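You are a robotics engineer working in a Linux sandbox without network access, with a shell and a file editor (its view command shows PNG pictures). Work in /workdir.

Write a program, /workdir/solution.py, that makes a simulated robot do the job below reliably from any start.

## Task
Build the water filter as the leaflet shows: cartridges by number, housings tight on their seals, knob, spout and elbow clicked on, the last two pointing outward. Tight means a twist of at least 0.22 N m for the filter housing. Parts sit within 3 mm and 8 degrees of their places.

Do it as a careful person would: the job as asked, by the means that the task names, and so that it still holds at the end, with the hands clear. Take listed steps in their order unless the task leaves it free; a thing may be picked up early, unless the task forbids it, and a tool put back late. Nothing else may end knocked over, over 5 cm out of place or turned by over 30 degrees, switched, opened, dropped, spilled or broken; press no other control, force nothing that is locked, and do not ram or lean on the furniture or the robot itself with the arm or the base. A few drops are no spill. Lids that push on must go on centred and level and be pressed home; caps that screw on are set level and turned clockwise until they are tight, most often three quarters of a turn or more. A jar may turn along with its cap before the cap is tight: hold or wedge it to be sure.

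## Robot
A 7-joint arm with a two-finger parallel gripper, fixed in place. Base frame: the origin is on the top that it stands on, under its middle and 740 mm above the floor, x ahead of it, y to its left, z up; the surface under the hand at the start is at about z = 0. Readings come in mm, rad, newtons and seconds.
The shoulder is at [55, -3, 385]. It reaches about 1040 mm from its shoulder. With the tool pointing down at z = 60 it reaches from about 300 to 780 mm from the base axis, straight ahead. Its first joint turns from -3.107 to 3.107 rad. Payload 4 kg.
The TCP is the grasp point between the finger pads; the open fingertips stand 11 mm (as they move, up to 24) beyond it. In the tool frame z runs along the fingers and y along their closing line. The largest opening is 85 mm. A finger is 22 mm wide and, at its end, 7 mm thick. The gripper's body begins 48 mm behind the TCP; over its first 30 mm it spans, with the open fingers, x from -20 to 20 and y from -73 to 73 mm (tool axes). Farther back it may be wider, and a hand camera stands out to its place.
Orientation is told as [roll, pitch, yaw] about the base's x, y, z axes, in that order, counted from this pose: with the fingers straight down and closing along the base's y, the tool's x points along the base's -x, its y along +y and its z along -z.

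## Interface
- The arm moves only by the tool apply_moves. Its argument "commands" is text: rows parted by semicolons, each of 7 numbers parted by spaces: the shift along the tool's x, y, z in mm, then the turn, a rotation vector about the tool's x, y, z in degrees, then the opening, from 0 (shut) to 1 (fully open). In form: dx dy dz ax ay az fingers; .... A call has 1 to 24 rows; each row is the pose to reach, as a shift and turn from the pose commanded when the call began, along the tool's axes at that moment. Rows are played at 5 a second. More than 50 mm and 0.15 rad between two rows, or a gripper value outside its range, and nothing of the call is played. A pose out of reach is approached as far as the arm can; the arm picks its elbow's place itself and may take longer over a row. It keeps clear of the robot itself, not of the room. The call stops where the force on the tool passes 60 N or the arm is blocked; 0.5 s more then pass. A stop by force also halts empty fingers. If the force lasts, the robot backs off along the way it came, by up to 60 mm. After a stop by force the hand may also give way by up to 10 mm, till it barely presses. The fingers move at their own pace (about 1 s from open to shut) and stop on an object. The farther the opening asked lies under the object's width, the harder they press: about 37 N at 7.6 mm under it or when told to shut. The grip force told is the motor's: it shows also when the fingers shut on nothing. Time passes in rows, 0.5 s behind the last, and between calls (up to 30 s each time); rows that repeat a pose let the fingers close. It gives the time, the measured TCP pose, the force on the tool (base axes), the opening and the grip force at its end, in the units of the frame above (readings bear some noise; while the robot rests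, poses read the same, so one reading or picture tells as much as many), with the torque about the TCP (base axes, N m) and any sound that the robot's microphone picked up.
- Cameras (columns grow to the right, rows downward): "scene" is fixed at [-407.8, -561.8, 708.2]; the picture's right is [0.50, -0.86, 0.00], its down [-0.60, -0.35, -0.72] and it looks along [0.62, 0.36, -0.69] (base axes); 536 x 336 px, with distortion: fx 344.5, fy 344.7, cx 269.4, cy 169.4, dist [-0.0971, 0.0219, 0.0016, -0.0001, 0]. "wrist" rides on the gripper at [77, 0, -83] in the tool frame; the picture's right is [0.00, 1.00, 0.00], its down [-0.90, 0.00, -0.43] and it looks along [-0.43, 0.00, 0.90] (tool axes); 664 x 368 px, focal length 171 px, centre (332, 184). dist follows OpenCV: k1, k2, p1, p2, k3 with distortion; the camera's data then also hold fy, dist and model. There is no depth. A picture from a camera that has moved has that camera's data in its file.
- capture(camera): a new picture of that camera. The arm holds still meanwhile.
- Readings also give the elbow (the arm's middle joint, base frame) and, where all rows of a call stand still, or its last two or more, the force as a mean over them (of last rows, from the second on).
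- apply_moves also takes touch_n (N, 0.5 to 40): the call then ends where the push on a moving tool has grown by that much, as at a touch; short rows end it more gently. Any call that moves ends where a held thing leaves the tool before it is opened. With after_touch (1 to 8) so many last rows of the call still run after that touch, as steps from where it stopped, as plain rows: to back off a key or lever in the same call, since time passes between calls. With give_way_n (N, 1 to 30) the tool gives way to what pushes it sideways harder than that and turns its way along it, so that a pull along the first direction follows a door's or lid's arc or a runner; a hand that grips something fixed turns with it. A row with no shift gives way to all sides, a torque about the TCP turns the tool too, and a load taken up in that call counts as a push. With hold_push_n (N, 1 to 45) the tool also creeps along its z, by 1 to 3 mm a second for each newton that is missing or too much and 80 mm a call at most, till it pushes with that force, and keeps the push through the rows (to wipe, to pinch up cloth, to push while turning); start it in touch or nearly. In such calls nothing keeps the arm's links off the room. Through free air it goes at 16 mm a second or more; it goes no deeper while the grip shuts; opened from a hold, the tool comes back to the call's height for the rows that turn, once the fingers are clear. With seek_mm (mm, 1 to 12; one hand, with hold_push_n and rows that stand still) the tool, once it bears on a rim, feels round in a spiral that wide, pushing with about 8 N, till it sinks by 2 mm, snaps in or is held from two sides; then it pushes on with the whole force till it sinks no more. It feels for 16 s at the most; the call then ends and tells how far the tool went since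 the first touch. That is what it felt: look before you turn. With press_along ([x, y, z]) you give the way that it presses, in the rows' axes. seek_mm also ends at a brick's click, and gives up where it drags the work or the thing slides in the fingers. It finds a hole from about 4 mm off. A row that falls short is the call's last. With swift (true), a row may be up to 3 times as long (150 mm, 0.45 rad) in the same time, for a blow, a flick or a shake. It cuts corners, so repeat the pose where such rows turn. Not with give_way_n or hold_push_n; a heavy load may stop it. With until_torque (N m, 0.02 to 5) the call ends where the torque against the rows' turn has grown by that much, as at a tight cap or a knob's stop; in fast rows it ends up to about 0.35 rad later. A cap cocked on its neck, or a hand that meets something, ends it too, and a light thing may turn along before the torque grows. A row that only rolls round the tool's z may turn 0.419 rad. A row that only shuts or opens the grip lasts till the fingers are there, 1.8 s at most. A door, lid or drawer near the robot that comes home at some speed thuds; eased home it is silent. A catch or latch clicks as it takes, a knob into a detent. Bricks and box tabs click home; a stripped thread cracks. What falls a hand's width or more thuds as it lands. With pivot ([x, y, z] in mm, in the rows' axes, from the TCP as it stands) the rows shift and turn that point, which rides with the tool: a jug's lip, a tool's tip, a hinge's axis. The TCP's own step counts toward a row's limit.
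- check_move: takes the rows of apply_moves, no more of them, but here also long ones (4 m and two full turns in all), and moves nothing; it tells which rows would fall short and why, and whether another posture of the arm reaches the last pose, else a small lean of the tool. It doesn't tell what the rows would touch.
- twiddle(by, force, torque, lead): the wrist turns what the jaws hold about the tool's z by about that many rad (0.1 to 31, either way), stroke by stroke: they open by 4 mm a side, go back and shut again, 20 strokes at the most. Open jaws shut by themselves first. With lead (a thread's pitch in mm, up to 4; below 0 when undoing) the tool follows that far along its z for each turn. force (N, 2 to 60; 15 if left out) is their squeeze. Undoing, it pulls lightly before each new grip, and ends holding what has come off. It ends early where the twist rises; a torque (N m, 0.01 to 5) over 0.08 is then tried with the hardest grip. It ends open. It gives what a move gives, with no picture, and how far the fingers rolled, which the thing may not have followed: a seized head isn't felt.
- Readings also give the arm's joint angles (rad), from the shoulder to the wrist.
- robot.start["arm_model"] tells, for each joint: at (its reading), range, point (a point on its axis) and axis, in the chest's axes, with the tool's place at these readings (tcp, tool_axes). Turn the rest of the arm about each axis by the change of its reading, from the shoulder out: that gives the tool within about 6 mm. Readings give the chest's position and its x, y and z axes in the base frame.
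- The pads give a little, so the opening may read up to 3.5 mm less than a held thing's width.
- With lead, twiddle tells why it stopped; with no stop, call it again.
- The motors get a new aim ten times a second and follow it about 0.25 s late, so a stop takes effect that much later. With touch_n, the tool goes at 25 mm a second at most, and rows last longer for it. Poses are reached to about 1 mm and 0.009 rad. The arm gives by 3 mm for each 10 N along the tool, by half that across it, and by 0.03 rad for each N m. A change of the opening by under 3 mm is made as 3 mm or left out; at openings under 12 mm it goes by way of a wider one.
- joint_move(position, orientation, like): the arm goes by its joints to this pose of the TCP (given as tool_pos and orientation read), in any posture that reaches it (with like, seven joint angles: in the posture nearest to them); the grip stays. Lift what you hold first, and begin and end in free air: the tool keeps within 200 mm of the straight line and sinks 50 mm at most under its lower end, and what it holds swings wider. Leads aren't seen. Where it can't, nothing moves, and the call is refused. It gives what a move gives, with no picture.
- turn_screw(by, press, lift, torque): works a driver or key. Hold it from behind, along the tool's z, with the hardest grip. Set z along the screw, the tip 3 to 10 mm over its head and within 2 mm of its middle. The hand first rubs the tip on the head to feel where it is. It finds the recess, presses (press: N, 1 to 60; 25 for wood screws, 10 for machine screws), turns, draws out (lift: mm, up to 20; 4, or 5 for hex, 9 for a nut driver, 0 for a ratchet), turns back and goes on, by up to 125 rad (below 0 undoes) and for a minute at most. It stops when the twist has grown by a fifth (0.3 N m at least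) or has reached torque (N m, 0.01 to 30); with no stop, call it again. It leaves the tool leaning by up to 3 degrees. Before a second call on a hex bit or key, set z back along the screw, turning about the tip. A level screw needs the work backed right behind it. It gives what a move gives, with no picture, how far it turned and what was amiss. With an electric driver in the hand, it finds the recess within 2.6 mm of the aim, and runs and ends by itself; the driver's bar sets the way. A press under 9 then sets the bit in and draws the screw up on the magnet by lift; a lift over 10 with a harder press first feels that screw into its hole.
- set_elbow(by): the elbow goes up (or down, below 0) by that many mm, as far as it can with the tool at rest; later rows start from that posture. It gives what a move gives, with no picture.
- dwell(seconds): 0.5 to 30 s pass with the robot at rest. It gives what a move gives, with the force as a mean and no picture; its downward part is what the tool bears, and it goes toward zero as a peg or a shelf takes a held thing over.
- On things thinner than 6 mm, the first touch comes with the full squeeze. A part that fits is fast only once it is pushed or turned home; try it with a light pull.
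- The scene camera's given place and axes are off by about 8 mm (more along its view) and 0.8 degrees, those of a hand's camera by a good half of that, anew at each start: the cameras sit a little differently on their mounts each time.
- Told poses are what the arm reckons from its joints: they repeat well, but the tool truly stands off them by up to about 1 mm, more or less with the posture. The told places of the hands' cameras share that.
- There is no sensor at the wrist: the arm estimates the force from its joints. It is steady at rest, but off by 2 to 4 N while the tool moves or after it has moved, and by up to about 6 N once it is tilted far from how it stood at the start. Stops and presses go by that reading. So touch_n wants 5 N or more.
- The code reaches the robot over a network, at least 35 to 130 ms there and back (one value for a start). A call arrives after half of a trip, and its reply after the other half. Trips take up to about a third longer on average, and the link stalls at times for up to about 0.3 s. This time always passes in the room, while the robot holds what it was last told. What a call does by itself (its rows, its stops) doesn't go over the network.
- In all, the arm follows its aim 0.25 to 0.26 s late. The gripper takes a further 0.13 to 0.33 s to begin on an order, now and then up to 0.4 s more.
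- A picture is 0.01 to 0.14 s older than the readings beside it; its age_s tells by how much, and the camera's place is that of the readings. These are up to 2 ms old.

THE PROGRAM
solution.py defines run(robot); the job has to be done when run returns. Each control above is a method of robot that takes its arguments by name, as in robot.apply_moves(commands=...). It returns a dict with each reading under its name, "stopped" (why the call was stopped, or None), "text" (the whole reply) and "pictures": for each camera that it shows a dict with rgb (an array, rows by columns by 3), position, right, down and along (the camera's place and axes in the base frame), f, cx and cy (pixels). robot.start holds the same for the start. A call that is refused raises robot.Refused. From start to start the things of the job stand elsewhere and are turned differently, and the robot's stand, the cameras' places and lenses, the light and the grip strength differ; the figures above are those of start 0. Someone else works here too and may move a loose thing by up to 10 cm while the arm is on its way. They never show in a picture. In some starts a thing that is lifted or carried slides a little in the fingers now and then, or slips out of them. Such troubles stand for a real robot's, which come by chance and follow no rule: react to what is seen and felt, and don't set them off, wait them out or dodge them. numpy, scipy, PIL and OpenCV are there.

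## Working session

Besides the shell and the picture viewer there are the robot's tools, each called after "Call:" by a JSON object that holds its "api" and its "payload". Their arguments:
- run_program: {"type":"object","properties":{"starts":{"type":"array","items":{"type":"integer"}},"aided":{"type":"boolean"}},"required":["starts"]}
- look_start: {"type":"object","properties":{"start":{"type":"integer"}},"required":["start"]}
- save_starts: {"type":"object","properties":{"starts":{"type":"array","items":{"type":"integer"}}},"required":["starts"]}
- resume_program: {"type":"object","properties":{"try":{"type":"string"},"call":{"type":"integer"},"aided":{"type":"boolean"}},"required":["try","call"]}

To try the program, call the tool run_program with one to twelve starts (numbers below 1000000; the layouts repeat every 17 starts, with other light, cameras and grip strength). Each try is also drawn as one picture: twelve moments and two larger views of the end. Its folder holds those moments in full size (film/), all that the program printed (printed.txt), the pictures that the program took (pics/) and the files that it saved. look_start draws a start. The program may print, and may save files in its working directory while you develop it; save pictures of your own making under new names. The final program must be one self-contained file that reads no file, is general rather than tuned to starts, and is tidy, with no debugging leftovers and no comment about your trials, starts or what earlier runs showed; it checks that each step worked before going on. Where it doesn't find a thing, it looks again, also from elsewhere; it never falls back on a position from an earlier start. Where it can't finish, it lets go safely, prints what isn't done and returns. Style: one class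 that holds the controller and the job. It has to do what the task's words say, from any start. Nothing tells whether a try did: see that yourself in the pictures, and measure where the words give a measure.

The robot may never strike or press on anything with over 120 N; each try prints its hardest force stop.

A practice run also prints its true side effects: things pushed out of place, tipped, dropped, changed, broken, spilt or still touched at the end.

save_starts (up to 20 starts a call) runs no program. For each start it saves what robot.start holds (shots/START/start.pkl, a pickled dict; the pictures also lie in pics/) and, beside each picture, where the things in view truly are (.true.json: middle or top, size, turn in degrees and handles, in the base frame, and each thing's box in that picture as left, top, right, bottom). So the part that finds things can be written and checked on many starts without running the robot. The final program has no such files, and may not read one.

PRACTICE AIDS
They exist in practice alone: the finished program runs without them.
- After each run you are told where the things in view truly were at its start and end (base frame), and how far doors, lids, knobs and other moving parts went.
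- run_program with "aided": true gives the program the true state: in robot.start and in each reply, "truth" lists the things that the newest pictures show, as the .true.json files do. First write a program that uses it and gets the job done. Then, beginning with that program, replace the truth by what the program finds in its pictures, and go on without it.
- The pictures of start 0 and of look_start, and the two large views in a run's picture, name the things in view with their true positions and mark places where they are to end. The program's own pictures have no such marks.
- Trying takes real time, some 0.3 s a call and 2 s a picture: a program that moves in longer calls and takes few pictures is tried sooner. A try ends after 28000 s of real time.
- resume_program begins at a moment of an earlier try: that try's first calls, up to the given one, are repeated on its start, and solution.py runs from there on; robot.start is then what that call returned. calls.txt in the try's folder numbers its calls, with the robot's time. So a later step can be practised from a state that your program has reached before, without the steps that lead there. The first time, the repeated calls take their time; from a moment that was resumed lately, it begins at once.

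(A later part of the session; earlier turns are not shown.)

```bash
cd /workdir && cat src/f_job.py
```

```text
# ---------------------------------------------------------------------------- the job

ATTEMPTS = 6                            # at each step
TIGHT = 0.4                             # N m
SLIDE = 30.0                            # how far a part may slide down in the fingers
SURE, DOUBTFUL = 1.2, 0.5               # merits of a guess from afar
# Where a part is lowered in turn, from its seat's middle; the second try measures the rim's height.
PROBES = [(0, 0), (0, 4.5), (0, 0), (1.5, 0), (-1.5, 0), (0, 1.5), (0, -1.5), (3, 0), (-3, 0),
          (4.5, 0), (-4.5, 0), (1.5, 1.5), (-1.5, 1.5), (1.5, -1.5), (-1.5, -1.5)]


class FilterBuilder:
    """Holds the controller and the job. Any trouble is raised as a RuntimeError."""

    def __init__(self, robot):
        self.robot, self.reply = robot, robot.start
        self.troubles = (RuntimeError, robot.Refused)
        self.aim, self.opening, self.clicked = self.hand, FULL_GAP, False
        self.mount, self.gain = np.eye(4), None
        self.world = Record(base=None, leaflet=None, rest=None, parts=[], clutter=None, field=None, tried=[])
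        self.load = None

    # ------------------------------------------------------------------------ moving

    @property
    def hand(self):
        pose = pose_of(self.reply['tool_pos'])
        pose[:3, :3] = Rotation.from_euler('xyz', self.reply['orientation']).as_matrix() * [-1, 1, -1]
        return pose

    def note(self, reply, aim=None):
        """Takes in the reply to a call that was to end at an aim; raises if the load is gone."""
        self.reply = reply
        arrived = aim is not None and not reply['stopped'] and length((aim - self.hand)[:3, 3]) < 1.8
        self.aim = aim if arrived else self.hand
        self.clicked |= any(sound in str(reply.get('heard')) for sound in ('snap', 'click'))
        if self.load:
            self.load.part.pose = self.hand @ self.load.in_hand
            if 'left the tool' in str(reply['stopped']) or reply['finger_gap'] < self.load.width / 2:
                kind, self.load = self.load.part.kind, None
                raise RuntimeError(f'the {kind} slipped out of the fingers')

    def rows(self, poses):
        steps = np.linalg.inv(self.aim) @ np.array(poses)
        turns = Rotation.from_matrix(steps[:, :3, :3]).as_rotvec(degrees=True)
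        return '; '.join(' '.join(f'{value:.3f}' for value in (*step[:3, 3], *turn, self.opening / FULL_GAP))
                         for step, turn in zip(steps, turns))

    def play(self, poses, **stops):
        """Goes through the poses; tells whether one of the stops asked for ended that."""
        while poses:
            batch, poses = poses[:24], poses[24:]
            self.note(self.robot.apply_moves(commands=self.rows(batch), **stops), batch[-1])
            if 'left the tool' in str(self.reply['stopped']):
                passed = length((np.array(batch) - self.hand)[:, :3, 3]).argmin()
                poses = batch[passed:] + poses
            elif self.reply['stopped']:
                if stops:
                    return True
                raise RuntimeError(self.reply['stopped'])
        return False

    def move(self, goal, stride=20, **stops):
        """Goes straight to a pose; after a touch the aim stays on that line."""
        start = self.aim
        stopped = self.play(spaced(np.array([start, goal]), stride), **stops)
        if stopped and "row's line" in self.reply['stopped']:
            way = (goal - start)[:3, 3]
            self.aim = between(start, goal, (self.hand - start)[:3, 3] @ way / (way @ way + 1e-9))
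        return stopped

    def rise(self, height):
        self.move(within_reach(raised(self.aim, height)))

    def lower(self, depth, touch=7, stride=3):
        """Goes down by a depth or until a touch; tells whether it touched."""
        return self.move(raised(self.aim, -depth), stride, touch_n=touch)

    def slide_in(self, goal):
        """Goes straight to a pose that should be free."""
        if self.move(goal, 5, touch_n=8) and length(self.hand[:3, 3] - goal[:3, 3]) > 3:
            raise RuntimeError('the hand met something in its way')

    def travel(self, goal):
        """Goes to a pose over everything in the way."""
        goal = within_reach(goal)
        if self.world.clutter is None:
            path = arch(self.aim, goal, max(self.aim[2, 3], goal[2, 3]))
        else:
            shape, part = hand_points(max(self.opening, self.reply['finger_gap'])), None
            if self.load:
                part = self.load.part
                points = points_of(part)
                shape = np.vstack([shape, local(self.hand, points), local(self.hand, points - (0, 0, SLIDE))])
            path = route(ground_of(self.world, part), self.aim, goal, shape)
        self.play(spaced(path, 30 if self.load else 45) + [goal])
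        if length(self.hand[:3, 3] - goal[:3, 3]) > 12 or 'out of reach' in self.reply['text']:
            self.aim = self.hand
            raise RuntimeError('the arm did not get where it should')
        self.aim = between(self.aim, self.hand, 0.25)
        if abs((self.reply['elbow'] - SHOULDER) @ unit(np.cross(wrist_of(goal), (0, 0, 1)))) > 130:
            self.note({**self.robot.set_elbow(by=150), 'stopped': None}, self.aim)

    def go_high(self):
        self.travel(raised(self.aim, HIGH - self.aim[2, 3]))
        self.opening = FULL_GAP

    def set_fingers(self, opening):
        self.opening = opening
        self.play([self.aim] * 2)

    # ------------------------------------------------------------------------ looking

    def look(self):
        picture = self.robot.capture(camera='wrist')['pictures']['wrist']
        view = mounted(make_view(picture, self.reply['finger_gap']), self.mount)
        return view if self.gain is None else coloured(view, self.gain)

    def look_from(self, poses):
        views = []
        for pose in poses:
            self.travel(pose)
            views.append(self.look())
        return views

    def find_base(self):
        """Sweeps the table for the filter's base, and calibrates the camera on it."""
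        views, base = [], None
        self.go_high()
        for radius, heading, bearings in ((390, 0, (-105, 70)), (400, 2.3, (60, -120)), (600, 0, (-95, 60))):
            views += self.look_from(from_polar((bearing, radius, HIGH, heading, 0, 0))
                                    for bearing in np.radians(np.linspace(*bearings, 6)))
            self.gain = colour_gain([view.image for view in views])
            base = search_base([coloured(view, self.gain) for view in views])
            if base is not None:
                poses = calibration_poses(base)
                close = self.look_from([raised(poses[0], HIGH - poses[0][2, 3]), *poses,
                                        raised(poses[-1], HIGH - poses[-1][2, 3])])
                mount, base, support = calibrate(nearest_views(views, base[:3, 3], 3) + close, base)
                if support > 0.7:
                    self.mount, self.world.base = mount, base
                    return [mounted(view, mount) for view in views + close]
        raise RuntimeError("the filter's base was not found")

    def survey(self, views, hunches=()):
        """Looks over the whole work place for the parts that are not yet on the base.

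        A hunch is a part as it might be after a trouble; all of its kind get a close look.
        """
        world = self.world
        spots = [(x, y, 0) for y, way in ((-150, 1), (130, -1)) for x in (-420, -260, -90, 90, 240, 370)[::way]]
        poses = sorted((overlook(spot, HIGH) for spot in carried(world.base, spots)),
                       key=lambda pose: to_polar(pose)[0])
        self.go_high()
        views = views + self.look_from(poses)
        world.parts = [part for part in world.parts if part.seat is not None]
        self.track_base(views)
        leaflet = search_leaflet(views, world.base)
        world.leaflet = world.leaflet if leaflet is None else leaflet
        doubts = []
        for kind in RODS:
            if is_lacking(world, kind) and all(hunch.kind != kind for hunch in hunches):
                for merit, part in guess_parts(views, world, kind, rests_of(kind)[:1]):
                    if merit < SURE:
                        doubts.append((merit, part))
                    elif is_lacking(world, kind) and is_possible(world, part):
                        world.parts.append(part)
                        DBG('sure', kind, merit, ISIT(part))
        world.clutter = find_clutter(views, world)
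        self.settle(doubts)
        for kind in filter(partial(is_lacking, world), RODS):
            self.settle([(np.inf, hunch) for hunch in hunches if hunch.kind == kind]
                        + guess_parts(views, world, kind, rests_of(kind)))
        world.clutter = find_clutter(views, world)
        if world.field is None:
            places = [world.base[:2, 3]] + [part.pose[:2, 3] for part in world.parts]
            world.field, world.rest = cv2.convexHull(np.float32(places)), find_rest(world)
        for part in world.parts:
            if is_lying(part.pose) and part.kind not in ('seal', *POINTING):
                self.tell_ends(part)

    def settle(self, doubts):
        """Takes a close look at doubtful guesses while parts of their kinds are lacking."""
        world = self.world
        for merit, guess in sorted(doubts, key=lambda doubt: -doubt[0]):
            if merit > DOUBTFUL and is_lacking(world, guess.kind) and is_possible(world, guess):
                views = self.close_views(guess)
                others = guess_parts(views, world, guess.kind, rests_of(guess.kind), middle_of(guess))
                part, support = best_reading(views, [guess] + [other for _, other in others[:3]])
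                DBG('doubt', part.kind, merit, support, local(world.base, middle_of(part)), tilt_of(part.pose), ERR(part))
                if is_shown(part, support) and is_possible(world, part):
                    world.parts.append(part)

    def close_views(self, part):
        """Looks at a part from near and from two sides."""
        poses = sorted(close_poses(self.world, middle_of(part)),
                       key=lambda pose: abs(to_polar(pose)[3] - to_polar(self.hand)[3]))
        self.opening = FULL_GAP
        views = [masked(view, self.world, part) for view in self.look_from(poses)]
        DBG('close', CASE('examine', self, part))
        return views

    def tell_ends(self, part):
        """Looks at both ends of a lying round part; its foot is the hollow one."""
        height, readings = HEIGHTS[part.kind], []
        for end, way in ((0, -1), (height, 1)):
            self.travel(facing_pose(self.world, carried(part.pose, (0, 0, end)), way * part.pose[:3, 2]))
            view = self.look()
            part.pose = fit([view], part.kind, part.pose, (3, 3, 0, 0, 0, 0.1))[0]
            readings.append(hollowness(view, part, end))
            DBG('end', part.kind, end, readings[-1], CASE('end%d' % end, self, part))
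        if readings[1] > readings[0]:
            part.pose = part.pose @ pose_of((0, 0, height), (PI, 0, 0))

    def locate(self, plan):
        """Comes to a part from above, and measures on the way where exactly it is."""
        part, views = plan.part, []
        self.opening = plan.grip.gap
        for clearance in (65, 12):
            entry = part.pose @ plan.take @ pose_of((0, 0, -RUN_IN))
            tips = carried(entry, hand_points(self.opening))[:, 2].min()
            pose = raised(entry, max(0, top_of(part) + clearance - tips))
            if views:
                self.move(within_reach(pose))
            else:
                self.travel(pose)
            views.append(masked(self.look(), self.world, part))
            part.pose, support = fit(views, part.kind, part.pose,
                                     (6, 6, 0, 0, 0, 0.2 * has_heading(part.kind, part.pose)))
            DBG('locate', part.kind, support, ERR(part, standing(0, 0, 0, yaw_of(pose))), CASE('locate', self, part))
            if not is_shown(part, support + 0.05):
                raise RuntimeError(f'the {part.kind} is not where it was')

    def measure_base(self, views, seat, spread=4):
        """Finds the base anew around a seat; tells whether the views show it near where it was."""
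        world = self.world
        base, support = fit([masked(view, world) for view in views], 'base', world.base,
                            (spread, spread, 0, 0, 0, spread / 200), (8, 4, 2, 1.5), world.base @ seat)
        DBG('base', support, local(world.base, (base @ seat)[:3, 3])[:2] - seat[:2, 3])
        if support > 0.4:
            move_base(world, base)
        return support > 0.4

    def track_base(self, views):
        """Finds the base in views from afar, even if it has been moved."""
        def near():
            return nearest_views(views, self.world.base[:3, 3])

        if not self.measure_base(near(), np.eye(4)):
            base = search_base(views, self.world.base)
            if base is not None:
                move_base(self.world, base)
            if not self.measure_base(near(), np.eye(4), 10):
                raise RuntimeError("the filter's base was not found")

    def inspect_base(self):
        """Measures the base from above both of its ends."""
        ends = carried(self.world.base, [(-130, 0, 0), (130, 0, 0)])
        ends = sorted(ends, key=lambda end: length(end - self.hand[:3, 3]))
        if not self.measure_base(self.look_from(overlook(end, 230) for end in ends), np.eye(4)):
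            raise RuntimeError('the base is not where it was')

    # ------------------------------------------------------------------------ carrying

    def take(self, plan):
        """Grips a part that has just been located, and lifts it."""
        part, grip = plan.part, plan.grip
        pose = part.pose @ plan.take
        self.world.tried.append(pose)
        self.move(pose @ pose_of((0, 0, -RUN_IN)))
        if grip.width < 7:
            self.slide_in(pose @ pose_of((0, 0, -8)))
            if self.lower(12, stride=2) and self.hand[2, 3] - pose[2, 3] > 2.5:
                raise RuntimeError(f'the fingers did not get down beside the {part.kind}')
        else:
            self.slide_in(pose)
        self.set_fingers(grip.pinch)
        width = self.reply['finger_gap']
        if not -1 - grip.width / 20 < width - grip.width < 3:
            raise RuntimeError(f'the fingers missed the {part.kind}')
        in_hand = pose_of(local(self.hand, pose[:3, 3]) * (1, 0, 1)) @ np.linalg.inv(plan.hold)
        self.load = Record(part=part, in_hand=in_hand, width=width, gap=grip.gap)
        self.world.tried.pop()
        self.move(self.aim @ pose_of((0, 0, -RUN_IN)), 12)

    def release(self):
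        load, self.load = self.load, None
        self.set_fingers(load.gap)

    def holding(self, pose):
        """The hand's pose that brings the load to a pose."""
        return pose @ np.linalg.inv(self.load.in_hand)

    def set_down(self, spot):
        part = self.load.part
        self.travel(self.holding(raised(spot, SLIDE + 5)))
        self.lower(SLIDE + 10, 6, 2)
        self.release()
        part.pose = spot
        self.move(within_reach(self.aim @ pose_of((0, 0, -50))))

    def fetch(self, kind, seat):
        """Takes up a part in a grasp that suits its seat; gives the seat as the part will arrive."""
        for _ in range(3):
            goal = raised(self.world.base @ seat, (NECK_TOP + 1 - DECK) * (kind == 'seal'))
            loose = [part for part in self.world.parts if part.kind == kind and part.seat is None]
            in_the_way = [part for part in loose if length(part.pose[:2, 3] - goal[:2, 3]) < 60]
            if not loose:
                raise RuntimeError(f'no {kind} was found')
            plan = min((plan_carry(self.world, part, goal) for part in in_the_way or loose),
                       key=lambda plan: plan.cost)
            DBG('plan', kind, plan.cost, plan.grip.point, to_polar(plan.part.pose @ plan.take), plan.spot is None)
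            if plan.cost > TOO_DEAR:
                raise RuntimeError(f'the hand cannot get at the {kind}')
            self.locate(plan)
            self.take(plan)
            if plan.spot is None:
                return seat @ plan.turn
            self.set_down(plan.spot)
        raise RuntimeError(f'no grasp suits the {kind}')

    def line_up(self, seat, height, go):
        """Brings the load to a height over its seat, by what the camera shows of the base."""
        go(self.holding(raised(self.world.base @ seat, height)))
        if not self.measure_base([self.look()], seat, 2):
            raise RuntimeError('the base is not where it was')
        DBG('load', self.load.part.kind, ERR(self.load.part, standing(0, 0, 0, yaw_of(self.hand))))
        self.move(self.holding(raised(self.world.base @ seat, height)))

    def insert(self, seat, foot, rim, push=0):
        """Lowers the load to the height of its foot, feeling about while it lands on a rim instead.

        With a push, it must also click under that force.
        """
        part, goal, depth = self.load.part, self.world.base @ seat, rim - foot
        for probe in PROBES:
            aside = pose_of(carried(standing(0, 0, 0, yaw_of(self.hand)), (*probe, 0))) @ goal
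            self.move(self.holding(raised(aside, part.pose[2, 3] - goal[2, 3])))
            self.lower(part.pose[2, 3] - foot + 4, 6, 2.5)
            DBG('probe', probe, part.pose[2, 3])
            if part.pose[2, 3] < rim - depth / 2:
                if push:
                    self.lower(25, push, 2)
                if self.clicked or not push:
                    return
            rim = max(rim, part.pose[2, 3])
            self.rise(depth + 10)
        raise RuntimeError(f'the {part.kind} did not go onto its seat')

    def reach_onto(self, pose, clearance):
        """Brings the empty hand to a clearance over a pose."""
        self.travel(raised(pose, clearance + 15))
        self.move(raised(pose, clearance))

    def touch_top(self, part):
        """Brings the shut fingertips onto a part's top; tells how much too high it stands."""
        pose = press_pose(self.world, part, self.hand)
        self.opening = 0
        self.reach_onto(pose, 20)
        self.lower(28, 6, 2)
        DBG('top', self.hand[2, 3] - pose[2, 3])
        return self.hand[2, 3] - pose[2, 3]

    def place(self, kind, seat):
        """Fetches a part and leaves it on its seat."""
        seat = self.fetch(kind, seat)
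        part = self.load.part
        if kind == 'seal':
            self.line_up(seat, 45, self.travel)
            if self.reply['finger_gap'] < self.load.width - 1.2:
                raise RuntimeError('the seal sags in the fingers')
            self.lower(part.pose[2, 3] - NECK_TOP - 1)
        elif kind == 'housing':
            self.line_up(seat, HEIGHTS['carbon'] + SLIDE, self.travel)
            self.line_up(seat, 35, self.slide_in)
            self.insert(seat, LOOSE_HOUSING, NECK_TOP)
        elif kind in CARTRIDGES:
            self.line_up(seat, SPIGOT_TOP - DECK + SLIDE, self.travel)
            self.insert(seat, DECK, NECK_TOP)
        else:
            self.line_up(seat, POST_TOP - DECK + SLIDE, self.travel)
            self.insert(seat, DECK + 1, POST_TOP, 24 * (kind == 'spout'))
        self.release()
        part.pose, part.seat = self.world.base @ seat, seat
        self.rise(50)
        return part

    # ------------------------------------------------------------------------ fastening

    def seat_seal(self, seal):
        """Pushes the seal down its neck while it is seen to hang; tells whether it is down."""
        for _ in range(6):
            found, support = best_reading(self.close_views(seal), [seal])
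            DBG('seated', top_of(found) - top_of(seal), ERR(seal))
            if not is_shown(found, support) or not is_on(found, seal.pose):
                break
            if top_of(found) < top_of(seal) + 3:
                return True
            self.push_seal(seal, unit(found.pose[:3, 2] * (-1, -1, 0)))
        return False

    def push_seal(self, seal, uphill):
        """Centres a hanging seal between the fingers, then pushes it down, its high side first."""
        pose = straddle_pose(self.world, seal, uphill)
        uphill = pose[:3, 1] * np.sign(pose[:3, 1] @ uphill)
        self.opening = STRADDLE + 22
        self.reach_onto(pose, 28)
        self.lower(31)
        self.set_fingers(STRADDLE + 3)
        self.set_fingers(STRADDLE + 14)
        self.move(raised(pose, 28))
        self.set_fingers(STRADDLE)
        for shift in (-5, -1.5, -0.5, 0.5, 1.5):
            self.move(pose_of(shift * uphill) @ raised(pose, self.aim[2, 3] - pose[2, 3] + 1))
            self.lower(self.hand[2, 3] - pose[2, 3] + 3, 10)
            DBG('straddle', shift, self.hand[2, 3] - pose[2, 3])
            if self.hand[2, 3] - pose[2, 3] < 5:
                break
        self.set_fingers(STRADDLE + 14)
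        self.rise(40)

    def tighten(self, housing):
        """Screws a housing on; tells whether it got tight and came down on its seal."""
        pose = turning_pose(self.world, housing, self.hand)
        self.opening = TURNING_GRIP.gap
        self.reach_onto(pose, 35)
        self.slide_in(raised(pose, LOOSE_HOUSING - housing.pose[2, 3]))
        tight = self.twiddle() if tilt_of(pose) > PI - 0.01 else self.turn_leaning(housing.pose)
        self.rise(35)
        self.inspect_base()
        excess = self.touch_top(housing)
        self.rise(20)
        if not tight and abs(excess) < 4:
            raise RuntimeError('the housing is not yet tight')
        return abs(excess) < 2

    def twiddle(self):
        """Turns what is between the upright fingers clockwise; tells whether it got tight."""
        stop = None
        for _ in range(3):
            if not stop:
                self.note(self.robot.twiddle(by=16, force=15, torque=TIGHT, lead=THREAD_PITCH))
                stop = self.reply['stopped']
                DBG('twiddle', self.reply['fingers rolled'], str(stop)[-25:], self.reply['joint angles'])
        self.opening = self.reply['finger_gap']
        self.rise(35)
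        self.move(self.aim @ standing(0, 0, 0, 0.9 * self.reply['joint angles'][-1]))
        DBG('unwound', self.reply['joint angles'])
        return 'torque asked for' in str(stop)

    def turn_leaning(self, axis):
        """Does the same by strokes about an upright axis, where the hand has to lean."""
        def stroke(angle, lead):
            return [axis @ standing(0, 0, lead * a / (2 * PI), a) @ np.linalg.inv(axis) @ self.aim
                    for a in np.linspace(0, angle, int(abs(angle) / 0.08) + 2)[1:]]

        gap, stops = self.opening, 0
        for _ in range(18):
            self.set_fingers(0)
            heading = yaw_of(self.hand)
            stopped = self.play(stroke(-STROKE, THREAD_PITCH), until_torque=TIGHT)
            turned = wrap(heading - yaw_of(self.hand))
            DBG('stroke', turned, stopped, self.reply['moment'], self.reply['force'])
            self.set_fingers(gap)
            stops = stops + 1 if stopped and (turned < 0.3 or not stops) else 0
            if stops == 2:
                return True
            self.play(stroke(turned, 0))
        return False

    def click_on(self, part):
        """Presses the knob or the elbow home with a small circling motion, if it stands right."""
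        if part.kind in POINTING:
            found, support = best_reading(self.close_views(part), [part])
            DBG('pointing', np.degrees(wrap(yaw_of(found.pose) - yaw_of(part.pose))), support, ERR(part))
            if is_shown(found, support) and abs(wrap(yaw_of(found.pose) - yaw_of(part.pose))) > 0.09:
                return False
        if abs(self.touch_top(part)) > 5:
            return False
        for radius, force in ((0.5, 25), (1.5, 25), (3, 25), (2, 35)):
            self.play([pose_of(offset) @ self.aim for offset in circle(radius, 0, 12)] + [self.aim] * 2,
                      hold_push_n=force, press_along=(-self.aim[2, :3]).tolist())
            DBG('press', radius, self.reply['force'], self.hand[2, 3])
            if self.clicked:
                self.rise(30)
                return True
        return False

    def fasten(self, part):
        """Does what is left once a part is on its seat; tells whether it is then fitted."""
        if part.kind == 'seal':
            return self.seat_seal(part)
        if part.kind == 'housing':
            return self.tighten(part)
        return part.kind in CARTRIDGES or self.clicked or self.click_on(part)

    # ------------------------------------------------------------------------ the whole

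    def let_go(self):
        """Gets the hand free and empty after a trouble."""
        if not self.load:
            self.set_fingers(min(FULL_GAP, max(self.opening, self.reply['finger_gap'] + 8)))
        self.rise(45)
        if self.load:
            self.set_down(resting_place(self.world, self.load))

    def do_step(self, kind, seat):
        """Fits one part; after a trouble it looks at everything anew and goes on from there."""
        self.clicked = False
        for attempt in range(ATTEMPTS):
            try:
                if attempt:
                    self.let_go()
                    self.survey([], [new_part(kind, self.world.base @ seat)])
                part = part_on(self.world, kind, seat) or self.place(kind, seat)
                if self.fasten(part):
                    return
                part.seat = None
                raise RuntimeError(f'the {kind} does not sit as it should')
            except self.troubles as trouble:
                print(f'Trouble: {trouble}')
                DBG('TROUBLE', attempt, self.hand[:3, 3], self.look() and WHERE(kind))
        raise RuntimeError(f'the {kind} could not be fitted')

    def build(self):
        left = list(STEPS)
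        try:
            self.survey(self.find_base())
            while left:
                self.do_step(*left[0])
                left.pop(0)
        except self.troubles as trouble:
            print(f'Giving up: {trouble}. Not fitted:', ', '.join(kind for kind, _ in left))
        with suppress(*self.troubles):
            self.let_go()
            self.go_high()
        DBG('DONE', self.look_from([overlook(self.world.base[:3, 3], HIGH)]) and FINAL())


def run(robot):
    FilterBuilder(robot).build()
```

```bash
cd /workdir && cat src/a_geom.py src/b_model.py src/b_zarm.py
```

```text
"""Builds the water filter with a 7-joint arm, a parallel gripper and the wrist camera.

Lengths are in mm and angles in rad. A pose is a 4 x 4 matrix in the robot's base frame.
"""
from contextlib import suppress
from functools import cache, partial
from types import SimpleNamespace as Record

import cv2
import numpy as np
from scipy import ndimage
from scipy.optimize import least_squares
from scipy.spatial.transform import Rotation, Slerp

PI = np.pi

# ---------------------------------------------------------------------------- geometry


def wrap(angle):
    return (angle + PI) % (2 * PI) - PI


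def length(vectors):
    return np.linalg.norm(vectors, axis=-1)


def unit(vectors):
    return vectors / (length(vectors)[..., None] + 1e-12)


def pose_of(shift=(0, 0, 0), turn=(0, 0, 0)):
    pose = np.eye(4)
    pose[:3, :3] = Rotation.from_rotvec(turn).as_matrix()
    pose[:3, 3] = shift
    return pose


def standing(x, y, z=0.0, yaw=0.0):
    return pose_of((x, y, z), (0, 0, yaw))


def between(start, goal, share):
    step = np.linalg.inv(start) @ goal
    return start @ pose_of(share * step[:3, 3], share * Rotation.from_matrix(step[:3, :3]).as_rotvec())


def yaw_of(pose):
    return np.arctan2(pose[..., 1, 0], pose[..., 0, 0])


def tilt_of(pose):
    return np.arccos(np.clip(pose[..., 2, 2], -1, 1))


def carried(pose, points):
    """Points given in the axes of a pose, in the axes around it."""
    return np.asarray(points, float) @ pose[:3, :3].T + pose[:3, 3]


def local(pose, points):
    """Points in the axes of a pose."""
    return (np.asarray(points, float) - pose[:3, 3]) @ pose[:3, :3]


def circle(radius, z=0.0, count=16):
    angles = np.arange(count) * 2 * PI / count
    return np.stack([radius * np.cos(angles), radius * np.sin(angles), np.full(count, z)], 1)


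def lattice(xs, ys, zs):
    return np.stack(np.meshgrid(xs, ys, zs, indexing='ij'), -1).astype(float)


def ramp(values, zero, one):
    return np.clip((values - zero) / (one - zero), 0, 1)


# ---------------------------------------------------------------------------- the kit

BASE_SIZE = np.array([340.0, 110.0, 42.0])
BASE_ROUNDING = 2.0
SOCKETS = [(-85, 8), (0, 8), (85, 8)]
KNOB_POST, ELBOW_POST, SPOUT_POST = (146, -27.3), (-145.5, 8), (146, 26)
DECK, POST_TOP, NECK_TOP, SPIGOT_TOP, REST_TOP = 42.0, 56.0, 60.0, 68.0, 16.0
REST_SIZE = np.array([250.0, 44.0])
LEAFLET_WIDTH, LEAFLET_HEIGHT, LEAFLET_SLOPE = 420.0, 266.0, 2.0
THREAD_PITCH = 3.0
LOOSE_HOUSING = 53.0                    # the height of a housing's foot before it is screwed on

CARTRIDGES = ('sediment', 'carbon', 'mineral')

# The leaflet's steps in their order: each part with its seat in the axes of the filter's base.
STEPS = ([('seal', standing(*socket, DECK)) for socket in SOCKETS]
         + [(kind, standing(*socket, DECK)) for kind, socket in zip(CARTRIDGES, SOCKETS)]
         + [('housing', standing(*socket, DECK + 5)) for socket in SOCKETS]
         + [('knob', standing(*KNOB_POST, DECK)), ('elbow', standing(*ELBOW_POST, DECK, PI)),
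            ('spout', standing(*SPOUT_POST, DECK))])


def rod(colour, start, end, radius, bore=0.0):
    """A cylinder; a lone number is a height on the z axis. Glass and labels have no colour."""
    start, end = (np.array((0, 0, p) if np.isscalar(p) else p, float) for p in (start, end))
    axis = unit(end - start)
    side = unit(np.cross(axis, [0, 1, 0]))
    return Record(colour=colour, start=start, end=end, radius=radius, bore=bore, axis=axis,
                  sides=np.array([side, np.cross(axis, side)]), length=length(end - start))


def cartridge_rods(colour):
    return [rod(colour, 0, 38, 17, bore=5), rod(None, 38, 62, 17), rod(colour, 62, 100, 17)]


def spout_rods():
    bend = [(26 - 26 * np.cos(a), 0, 102 + 26 * np.sin(a)) for a in np.linspace(0, PI, 7)]
    pipe = [30, *bend, (52, 0, 90)]
    return ([rod('chrome', 0, 29, 16.5), rod('chrome', 29, 30, 16.5)]
            + [rod('chrome', a, b, 4) for a, b in zip(pipe, pipe[1:])])


RODS = dict(
    housing=[rod('blue', 0, 13, 27.7, bore=23), rod(None, 13, 97, 25), rod('blue', 97, 113, 26.6),
             rod('blue', 113, 115, 25)],
    mineral=cartridge_rods('green'),
    carbon=cartridge_rods('black'),
    sediment=cartridge_rods('white'),
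    seal=[rod('red', 0, 5, 27.3, bore=23)],
    knob=[rod('blue', 0, 24, 14, bore=5), rod('blue', 24, 26, 12)],
    elbow=[rod('white', 0, 34, 13), rod('white', 34, 36, 11),
           rod('white', (10, 0, 26), (26, 0, 26), 8), rod('blue', (26, 0, 26), (30, 0, 26), 6.5)],
    spout=spout_rods())
NECKS = [rod(None, (*socket, DECK), (*socket, NECK_TOP), 22) for socket in SOCKETS]


def skin(rods, step):
    """Points about a step apart all over the rods, and the colour at each."""
    points, colours = [], []
    for piece in rods:
        rings = [(piece.radius, t) for t in np.linspace(0, piece.length, int(piece.length / step) + 2)]
        rings += [(r, t) for r in np.arange(piece.bore, piece.radius, step) for t in (0, piece.length)]
        for radius, t in rings:
            ring = circle(radius, count=int(2 * PI * radius / step) + 3)[:, :2] @ piece.sides
            points.append(piece.start + t * piece.axis + ring)
            colours += [piece.colour] * len(ring)
    return np.vstack(points), np.array(colours, object)


def distance_to_rods(rods, points):
    """How far points lie outside the rods; below 0 inside."""
    nearest = np.inf
    for piece in rods:
        offset = points - (piece.start + piece.end) / 2
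        over = np.stack([abs(offset @ piece.axis) - piece.length / 2,
                         length(offset @ piece.sides.T) - piece.radius], -1)
        nearest = np.minimum(nearest, length(np.maximum(over, 0)) + np.minimum(over.max(-1), 0))
    return nearest


def distance_to_box(low, high, points):
    over = np.maximum(np.subtract(low, points), points - high)
    return length(np.maximum(over, 0)) + np.minimum(over.max(-1), 0)


POINTING = ('elbow', 'spout')           # their x axes must end pointing outward
HEIGHTS = {kind: skin(rods, 5)[0][:, 2].max() for kind, rods in RODS.items()}


def new_part(kind, pose):
    """A loose part; once it is on the filter's base, seat is its pose in the base's axes."""
    return Record(kind=kind, pose=pose, seat=None)


def middle_of(part):
    return carried(part.pose, (0, 0, HEIGHTS[part.kind] / 2))


def points_of(part):
    return carried(part.pose, skin(RODS[part.kind], 6)[0])


def top_of(part):
    return points_of(part)[:, 2].max()


def resting(kind, level, tilt=0.0, spin=0.0):
    """A part's pose when it is spun about its own axis, tilted, and then set down on a level."""
    part = new_part(kind, pose_of(turn=(0, tilt, 0)) @ standing(0, 0, -HEIGHTS[kind] / 2, spin))
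    return pose_of((0, 0, level - points_of(part)[:, 2].min())) @ part.pose


def rests_of(kind):
    """How a part usually rests, and then how it may have come to rest after a slip."""
    if kind == 'seal':
        return ([resting(kind, REST_TOP), resting(kind, NECK_TOP)]
                + [resting(kind, level, tilt) for level in (0, DECK) for tilt in (0, 0.45, 0.9, 1.3)])
    ways = dict(spout=[(1.65, -PI / 2), (1.65, PI / 2), (1.15, 0)],
                elbow=[(PI / 2, -1.38), (PI / 2, 1.38), (PI / 2, 0)]).get(kind, [(PI / 2, 0)])
    return ([resting(kind, 0), resting(kind, LOOSE_HOUSING if kind == 'housing' else DECK)]
            + [resting(kind, level, *way) for level in (0, DECK) for way in ways])


def is_lying(pose):
    return tilt_of(pose) > 1


def has_heading(kind, pose):
    """Whether a turn about the upright changes how a part looks."""
    return kind in POINTING or tilt_of(pose) > 0.3

# ---------------------------------------------------------------------------- the arm

SHOULDER = np.array([60.0, 0.0, 385.0])
UPPER_ARM, FOREARM, WRIST_TO_TCP = 420.8, 314.3, 309.5
NEAREST, FARTHEST = 249.0, 724.0        # of the wrist from the shoulder
MOST_ROLL = 2.7                         # of the camera's side away from straight outward
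PLATE = ((-90, -130, 60), (122, 218, 100))
MAST = (-50, 160)
CAMERA = pose_of((76.9, 0, -83.4), (0, -0.4449, 0)) @ standing(0, 0, 0, PI / 2)
FULL_GAP = 85.0
HIGH = 340.0                            # a height of the TCP that clears all on the table


def hand_pose(position, heading, lean=0.0, roll=0.0):
    """The camera stands out toward the heading, and a lean above 0 tips the wrist that way."""
    pose = pose_of(position)
    pose[:3, :3] = Rotation.from_euler('ZYX', (heading, lean, roll)).as_matrix() * [1, -1, -1]
    return pose


def raised(pose, height):
    return pose_of((0, 0, height)) @ pose


def wrist_of(poses):
    """The wrist's place from the shoulder."""
    return poses[..., :3, 3] - WRIST_TO_TCP * poses[..., :3, 2] - SHOULDER


def to_polar(pose):
    """The wrist's bearing and radius, the TCP's height, heading less bearing, lean and roll."""
    x, y, _ = wrist_of(pose)
    heading, lean, roll = Rotation.from_matrix(pose[:3, :3] * [1, -1, -1]).as_euler('ZYX')
    bearing = np.arctan2(y, x)
    return np.array([bearing, np.hypot(x, y), pose[2, 3], wrap(heading - bearing), lean, roll])


def from_polar(polar):
    """The reverse of to_polar, with the radius brought within reach."""
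    bearing, radius, height, heading, lean, roll = polar
    pose = hand_pose((0, 0, height), bearing + heading, lean, roll)
    wrist = wrist_of(pose)
    limits = np.sqrt(np.maximum(np.array([NEAREST - 3, FARTHEST + 4]) ** 2 - wrist[2] ** 2, 0))
    pose[:2, 3] = np.clip(radius, *limits) * np.array([np.cos(bearing), np.sin(bearing)]) - wrist[:2]
    return pose


def within_reach(pose):
    return from_polar(to_polar(pose))


def in_reach(poses):
    """Whether the arm can take each pose and rise a little way straight up from it."""
    wrist = wrist_of(poses)
    radius, bearing = length(wrist[:, :2]), np.arctan2(wrist[:, 1], wrist[:, 0])
    good = abs(wrap(yaw_of(poses) - bearing)) < MOST_ROLL
    for rise in (0, 30, 60):
        span = np.hypot(radius, wrist[:, 2] + rise)
        bend = np.arccos(np.clip((FOREARM ** 2 + span ** 2 - UPPER_ARM ** 2) / (2 * FOREARM * span), -1, 1))
        slope = np.arctan2(wrist[:, 2] + rise, radius) - bend
        forearm = np.stack([np.cos(slope) * np.cos(bearing), np.cos(slope) * np.sin(bearing),
                            np.sin(slope)], 1)
        good &= (span > NEAREST) & (span < FARTHEST) & ((forearm * poses[:, :3, 2]).sum(1) > -0.3)
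    return good


def fingertip(gap):
    """How far the fingertips stand beyond the TCP at this opening."""
    return np.interp(gap, (7, 20, 34, 52, 70, 85), (24.7, 24.5, 23.5, 21.1, 16.6, 11.4))


def hand_boxes(gap):
    """The hand as boxes (low corner, high corner) in its own axes; the pads come first."""
    tip, half = fingertip(gap), gap / 2
    finger = [((-11, half, tip - 38), (11, half + 7, tip)),
              ((-9, half + 7, tip - 38), (9, half + 12, tip - 10)),
              ((-18, half + 2, tip - 48), (18, half + 20, tip - 36)),
              ((-19, half + 2, tip - 66), (19, half + 31, tip - 48))]
    boxes = [np.sort(np.array(box) * [1, side, 1], 0) for box in finger for side in (-1, 1)]
    return boxes + [np.array(box, float) for box in (
        ((-20, -max(58, half + 31), -100), (20, max(58, half + 31), tip - 66)),
        ((-40, -40, -170), (40, 40, -85)),
        ((40, -24, -120), (109, 24, -72)),
        ((-46, -46, -180), (76, 46, -145)),
        ((-48, -55, -340), (48, 55, -180)))]


@cache
def hand_points(gap):
    """Points on the hand's skin."""
    points = []
    for low, high in hand_boxes(gap):
        step = 8 if high[2] > -60 else 14 if high[2] > -100 else 26
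        block = lattice(*[np.linspace(a, b, int((b - a) / step) + 2) for a, b in zip(low, high)])
        points.append(block[distance_to_box(low, high, block) > -0.01])
    return np.vstack(points)
```

```bash
cd /workdir && cat src/d_find.py
```

```text
def hulls_of(rods, pose, view):
    """The outline of each rod in a picture."""
    ring, hulls = circle(1, count=32)[:, :2], []
    for piece in rods:
        rims = [end + piece.radius * ring @ piece.sides for end in (piece.start, piece.end)]
        hulls.append(cv2.convexHull(project(view, carried(pose, np.vstack(rims))).astype(np.float32)))
    return hulls


def masked(view, world, target=None):
    """The view without the pixels of the parts that may hide a target part, or of all parts."""
    def distance(part):
        return length(part.pose[:2, 3] - view.pose[:2, 3])

    shapes = [(RODS[part.kind], part.pose) for part in world.parts
              if target is None or distance(part) < distance(target) - 10]
    if target is not None and target.kind == 'seal':
        shapes.append((NECKS, world.base))
    clear = np.ones_like(view.clear)
    for rods, pose in shapes:
        if local(view.pose, pose[:3, 3])[2] > 40:
            for hull in hulls_of(rods, pose, view):
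                cv2.fillConvexPoly(clear, hull.round().astype(np.int32), 0)
    return Record(**{**vars(view), 'clear': view.clear * cv2.erode(clear, np.ones((3, 3)))})


def part_outline(kind, pose, view):
    """The coloured stretches of a part's silhouette; upright chrome only mirrors the table."""
    eye, hulls = local(pose, view.pose[:3, 3]), hulls_of(RODS[kind], pose, view)
    pieces = []
    for piece, own in zip(RODS[kind], hulls):
        upright = abs(pose[2, :3] @ piece.axis) > 0.99 and piece.length > 2
        if piece.colour is None or piece.colour == 'chrome' and upright:
            continue
        points, tangents = [], []
        outward = circle(1, count=int(piece.radius * 3))[:, :2] @ piece.sides
        for end, facing in ((piece.start, -piece.axis), (piece.end, piece.axis)):
            edge = outward[(outward @ (eye - end) > piece.radius) != (facing @ (eye - end) > 0)]
            points += list(end + piece.radius * edge)
            tangents += list(np.cross(edge, piece.axis))
        across = piece.sides @ (eye - piece.start)
        if length(across) > piece.radius:
            seen_length = piece.length * length(across) / length(eye - piece.start)
            for sign in (-1, 1):
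                angle = np.arctan2(*across[::-1]) + sign * np.arccos(piece.radius / length(across))
                flank = piece.start + piece.radius * np.array([np.cos(angle), np.sin(angle)]) @ piece.sides
                for t in np.linspace(0, piece.length, int(seen_length / 2) + 2)[1:-1]:
                    points.append(flank + t * piece.axis)
                    tangents.append(piece.axis)
        if points:
            points = carried(pose, points)
            outer = [all(cv2.pointPolygonTest(hull, tuple(pixel), True) < 0.05
                         for hull in hulls if hull is not own) for pixel in project(view, points)]
            pieces.append((piece.colour, points[outer], np.array(tangents)[outer] @ pose[:3, :3].T,
                           carried(pose, (piece.start + piece.end) / 2)))
    return pieces


def fit(views, kind, pose, spread, reaches=(5, 2.5, 1.5), frame=None):
    """Moves a thing until its outline lies on the views' edges.

    spread tells how far it may shift along and turn about the axes of frame (upright axes
    through the thing if left out). Gives the pose and the share of the outline that was found.
    """
    frame = pose_of(pose[:3, 3]) if frame is None else frame
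    spread = np.r_[spread, 0.4]
    free = np.flatnonzero(spread)
    start, values = np.linalg.inv(frame) @ pose, np.zeros(len(free))

    def unpack(v):
        full = np.zeros(7)
        full[free] = v * spread[free]
        return frame @ pose_of(full[:3], full[3:6]) @ start, full[6]

    def errors(v):
        new_pose, blur = unpack(v)
        return np.r_[misses(matches, new_pose @ np.linalg.inv(pose)) + blur, v * 0.7]

    for reach in reaches:
        matches = [match_outline(view, base_outline(pose, view, 3) if kind == 'base'
                                 else part_outline(kind, pose, view), reach) for view in views]
        result = least_squares(errors, values, loss='soft_l1', f_scale=reach / 5, xtol=1e-4)
        values = result.x
        pose = unpack(values)[0]
    return pose, (abs(result.fun[:-len(free)]) < 1).sum() / max(20, sum(m.count for m in matches))


def top_view_probes(kind, rest):
    """Points on and just beside a resting part as seen from above: (point, colour, weight)."""
    points, colours = skin(RODS[kind], 1.0)
    points = carried(rest, points)
    corner = points[:, :2].min(0) - 12
    cells = ((points[:, :2] - corner) / 2).round().astype(int)
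    top = np.full(cells.max(0) + 7, -1)
    order = np.argsort(points[:, 2])
    top[tuple(cells[order].T)] = order
    gap, nearest = ndimage.distance_transform_edt(top < 0, return_indices=True)
    depth = ndimage.distance_transform_edt(top >= 0)
    top = top[tuple(nearest)]
    probes = []
    for zone, sign in (((depth > 1) & (depth < 4), 1), ((gap > 1) & (gap < 4), -1)):
        spots = np.argwhere(zone & colours[top].astype(bool))
        spots = spots[np.argsort(np.arange(len(spots)) * 0.618 % 1)[:48]]
        probes += [((*(corner + 2 * spot), points[top[tuple(spot)], 2]), colours[top[tuple(spot)]],
                    sign / len(spots)) for spot in spots]
    return probes


def search_part(views, kind, rest, area, half, count, turns):
    """The likeliest poses, as (score, pose), of a part that rests so within half around area."""
    step, layer, rim = 2, 7, 70
    grid = carried(area, lattice(*[np.arange(-h, h + 1, step) for h in half], [0])[:, :, 0])
    probes, layers = top_view_probes(kind, rest), {}
    for point, colour, _ in probes:
        level = round(point[2] / layer)
        if (level, colour) not in layers:
            share = seen(views, grid + (0, 0, level * layer), colour)
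            layers[level, colour] = np.pad(share.astype(np.float32), rim, 'edge')
    best, best_yaw = np.full(grid.shape[:2], -1.0), np.zeros(grid.shape[:2])
    for yaw in np.arange(turns) * 2 * PI / turns:
        cells = carried(standing(0, 0, 0, yaw), [probe[0] for probe in probes])[:, :2] / step + rim
        score = sum(weight * layers[round(point[2] / layer), colour][i:i + len(grid), j:j + len(grid[0])]
                    for (point, colour, weight), (i, j) in zip(probes, cells.round().astype(int)))
        best_yaw[score > best] = yaw
        best = np.maximum(best, score)
    found = []
    for _ in range(count):
        peak = np.unravel_index(best.argmax(), best.shape)
        found.append((best[peak], standing(*grid[peak], best_yaw[peak] + yaw_of(area)) @ rest))
        best[length(grid - grid[peak]) < 25] = -1
    return found


def nearest_views(views, point, count=5):
    showing = [view for view in views if sample(view.clear, project(view, point)) > 0]
    return sorted(showing, key=lambda view: length(view.pose[:3, 3] - point))[:count]


def is_shown(part, support):
    """Whether that share of its outline proves a part; the elbow hardly stands out on the base."""
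    return support > (0.3 if part.kind == 'elbow' and part.pose[2, 3] > DECK - 5 else 0.42)


def is_possible(world, part):
    """Whether a part would neither float nor lie inside something known."""
    points = points_of(part)
    heights = points[:, 2] - fixed_heights(world, points)
    if (heights < -6).mean() > 0.2 or heights.min() > 25 or length(middle_of(part) - SHOULDER) > 950:
        return False
    others = [other for other in world.parts if other.kind == part.kind
              or 'seal' not in (part.kind, other.kind) and (part.kind != 'housing' or other.seat is None)]
    return all(distance_to_rods(RODS[other.kind], local(other.pose, points)).min() > -2.2
               and length(middle_of(other) - middle_of(part)) > 15 for other in others)


def guess_parts(views, world, kind, rests, around=None):
    """Parts of a kind that seem to rest in these ways, anywhere or around a point, as (merit, part)."""
    zone = (world.base @ standing(-40, 20), (540, 330), 10) if around is None else (standing(*around[:2]), (24, 24), 1)
    guesses = []
    for rest in rests:
        headed = has_heading(kind, rest)
        for score, pose in search_part(views, kind, rest, *zone, 36 if headed else 1):
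            part = new_part(kind, pose)
            near = nearest_views(views, middle_of(part))
            if score > 0.2 and near and is_possible(world, part):
                part.pose, support = fit(near, kind, pose, (8, 8, 0, 0, 0, 0.3 * headed), (3, 1.5))
                guesses.append((score + support, part))
    return sorted(guesses, key=lambda guess: -guess[0])


def best_reading(views, guesses):
    """The guess that close views bear out best, maybe askew, and how much of its outline shows."""
    kind = guesses[0].kind
    level = max((fit(views, kind, guess.pose, (6, 6, 0, 0, 0, 0.3 * has_heading(kind, guess.pose)))
                 for guess in guesses), key=lambda reading: reading[1])
    askew = fit(views, kind, level[0], (6, 6, 10, 0.3, 0.3, 0.3 * has_heading(kind, level[0])), (10, 6, 3, 1.5))
    level, askew = ((new_part(kind, pose), support) for pose, support in (level, askew))
    differs = abs(tilt_of(askew[0].pose) - tilt_of(level[0].pose)) > 0.15
    if kind == 'seal':
        differs = abs(top_of(askew[0]) - top_of(level[0])) > 6
    DBG('reading', kind, level[1], askew[1], SIX(np.linalg.inv(guesses[0].pose) @ askew[0].pose))
    return askew if differs and askew[1] > max(level[1] + 0.05, 0.6) else level


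def hollowness(view, part, height):
    """How much darker than its rim the middle of a part's end face is, at this height on its axis."""
    def brightness(radius):
        rings = lattice((-1.5, 0, 1.5), (-1.5, 0, 1.5), range(-3, 4)).reshape(-1, 1, 3) + circle(radius, height)
        return sample(view.image, project(view, carried(part.pose, rings))).max(-1) + 10

    foot = RODS[part.kind][0]
    return (np.median(brightness((foot.radius + foot.bore) / 2), 1) / brightness(0.6 * foot.bore).max(1)).max()


def is_lacking(world, kind):
    return sum(step[0] == kind for step in STEPS) > sum(part.kind == kind for part in world.parts)


def is_on(part, goal):
    """Whether a part lies so near its goal that it only needs fastening."""
    offset = np.linalg.inv(goal) @ part.pose
    limits = (7, 20, 0.6) if part.kind == 'seal' else (3, 10, 0.2)
    return np.less((length(offset[:2, 3]), offset[2, 3], tilt_of(offset)), limits).all()


def part_on(world, kind, seat):
    """The part that has been put on a seat or is seen to lie there, if any."""
    for part in world.parts:
        if part.kind == kind and is_on(part, world.base @ seat):
            if part.seat is None and kind not in POINTING:
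                part.seat, part.pose = seat, world.base @ seat
            return part if part.seat is not None else None
    return None


def find_rest(world):
    """The pose of the wooden rest under the row of seals, or None."""
    row = np.array([part.pose[:2, 3] for part in world.parts
                    if part.kind == 'seal' and abs(part.pose[2, 3] - REST_TOP) < 3])
    if len(row) < 2:
        return None
    x, y = np.linalg.svd(row - row.mean(0))[2][0]
    return standing(*row.mean(0), 0, np.arctan2(y, x))


def find_clutter(views, world):
    """Heights of whatever else may stand about: columns where no view sees the table."""
    grid = MAP_POINTS[2::4, 2::4]
    heights = np.zeros(grid.shape[:2], np.float32)
    known = cv2.dilate(known_heights(world), np.ones((17, 17)))[2::4, 2::4]
    rising = known == 0
    for z in np.arange(10, LEAFLET_HEIGHT, 20):
        rising[rising] = seen(views, grid[rising] + (0, 0, z), 'wood') < 0.12
        heights[rising] = z + 20
    heights = cv2.morphologyEx(heights, cv2.MORPH_OPEN, np.ones((2, 2)))
    return cv2.resize(heights, None, fx=4, fy=4, interpolation=cv2.INTER_NEAREST)
```

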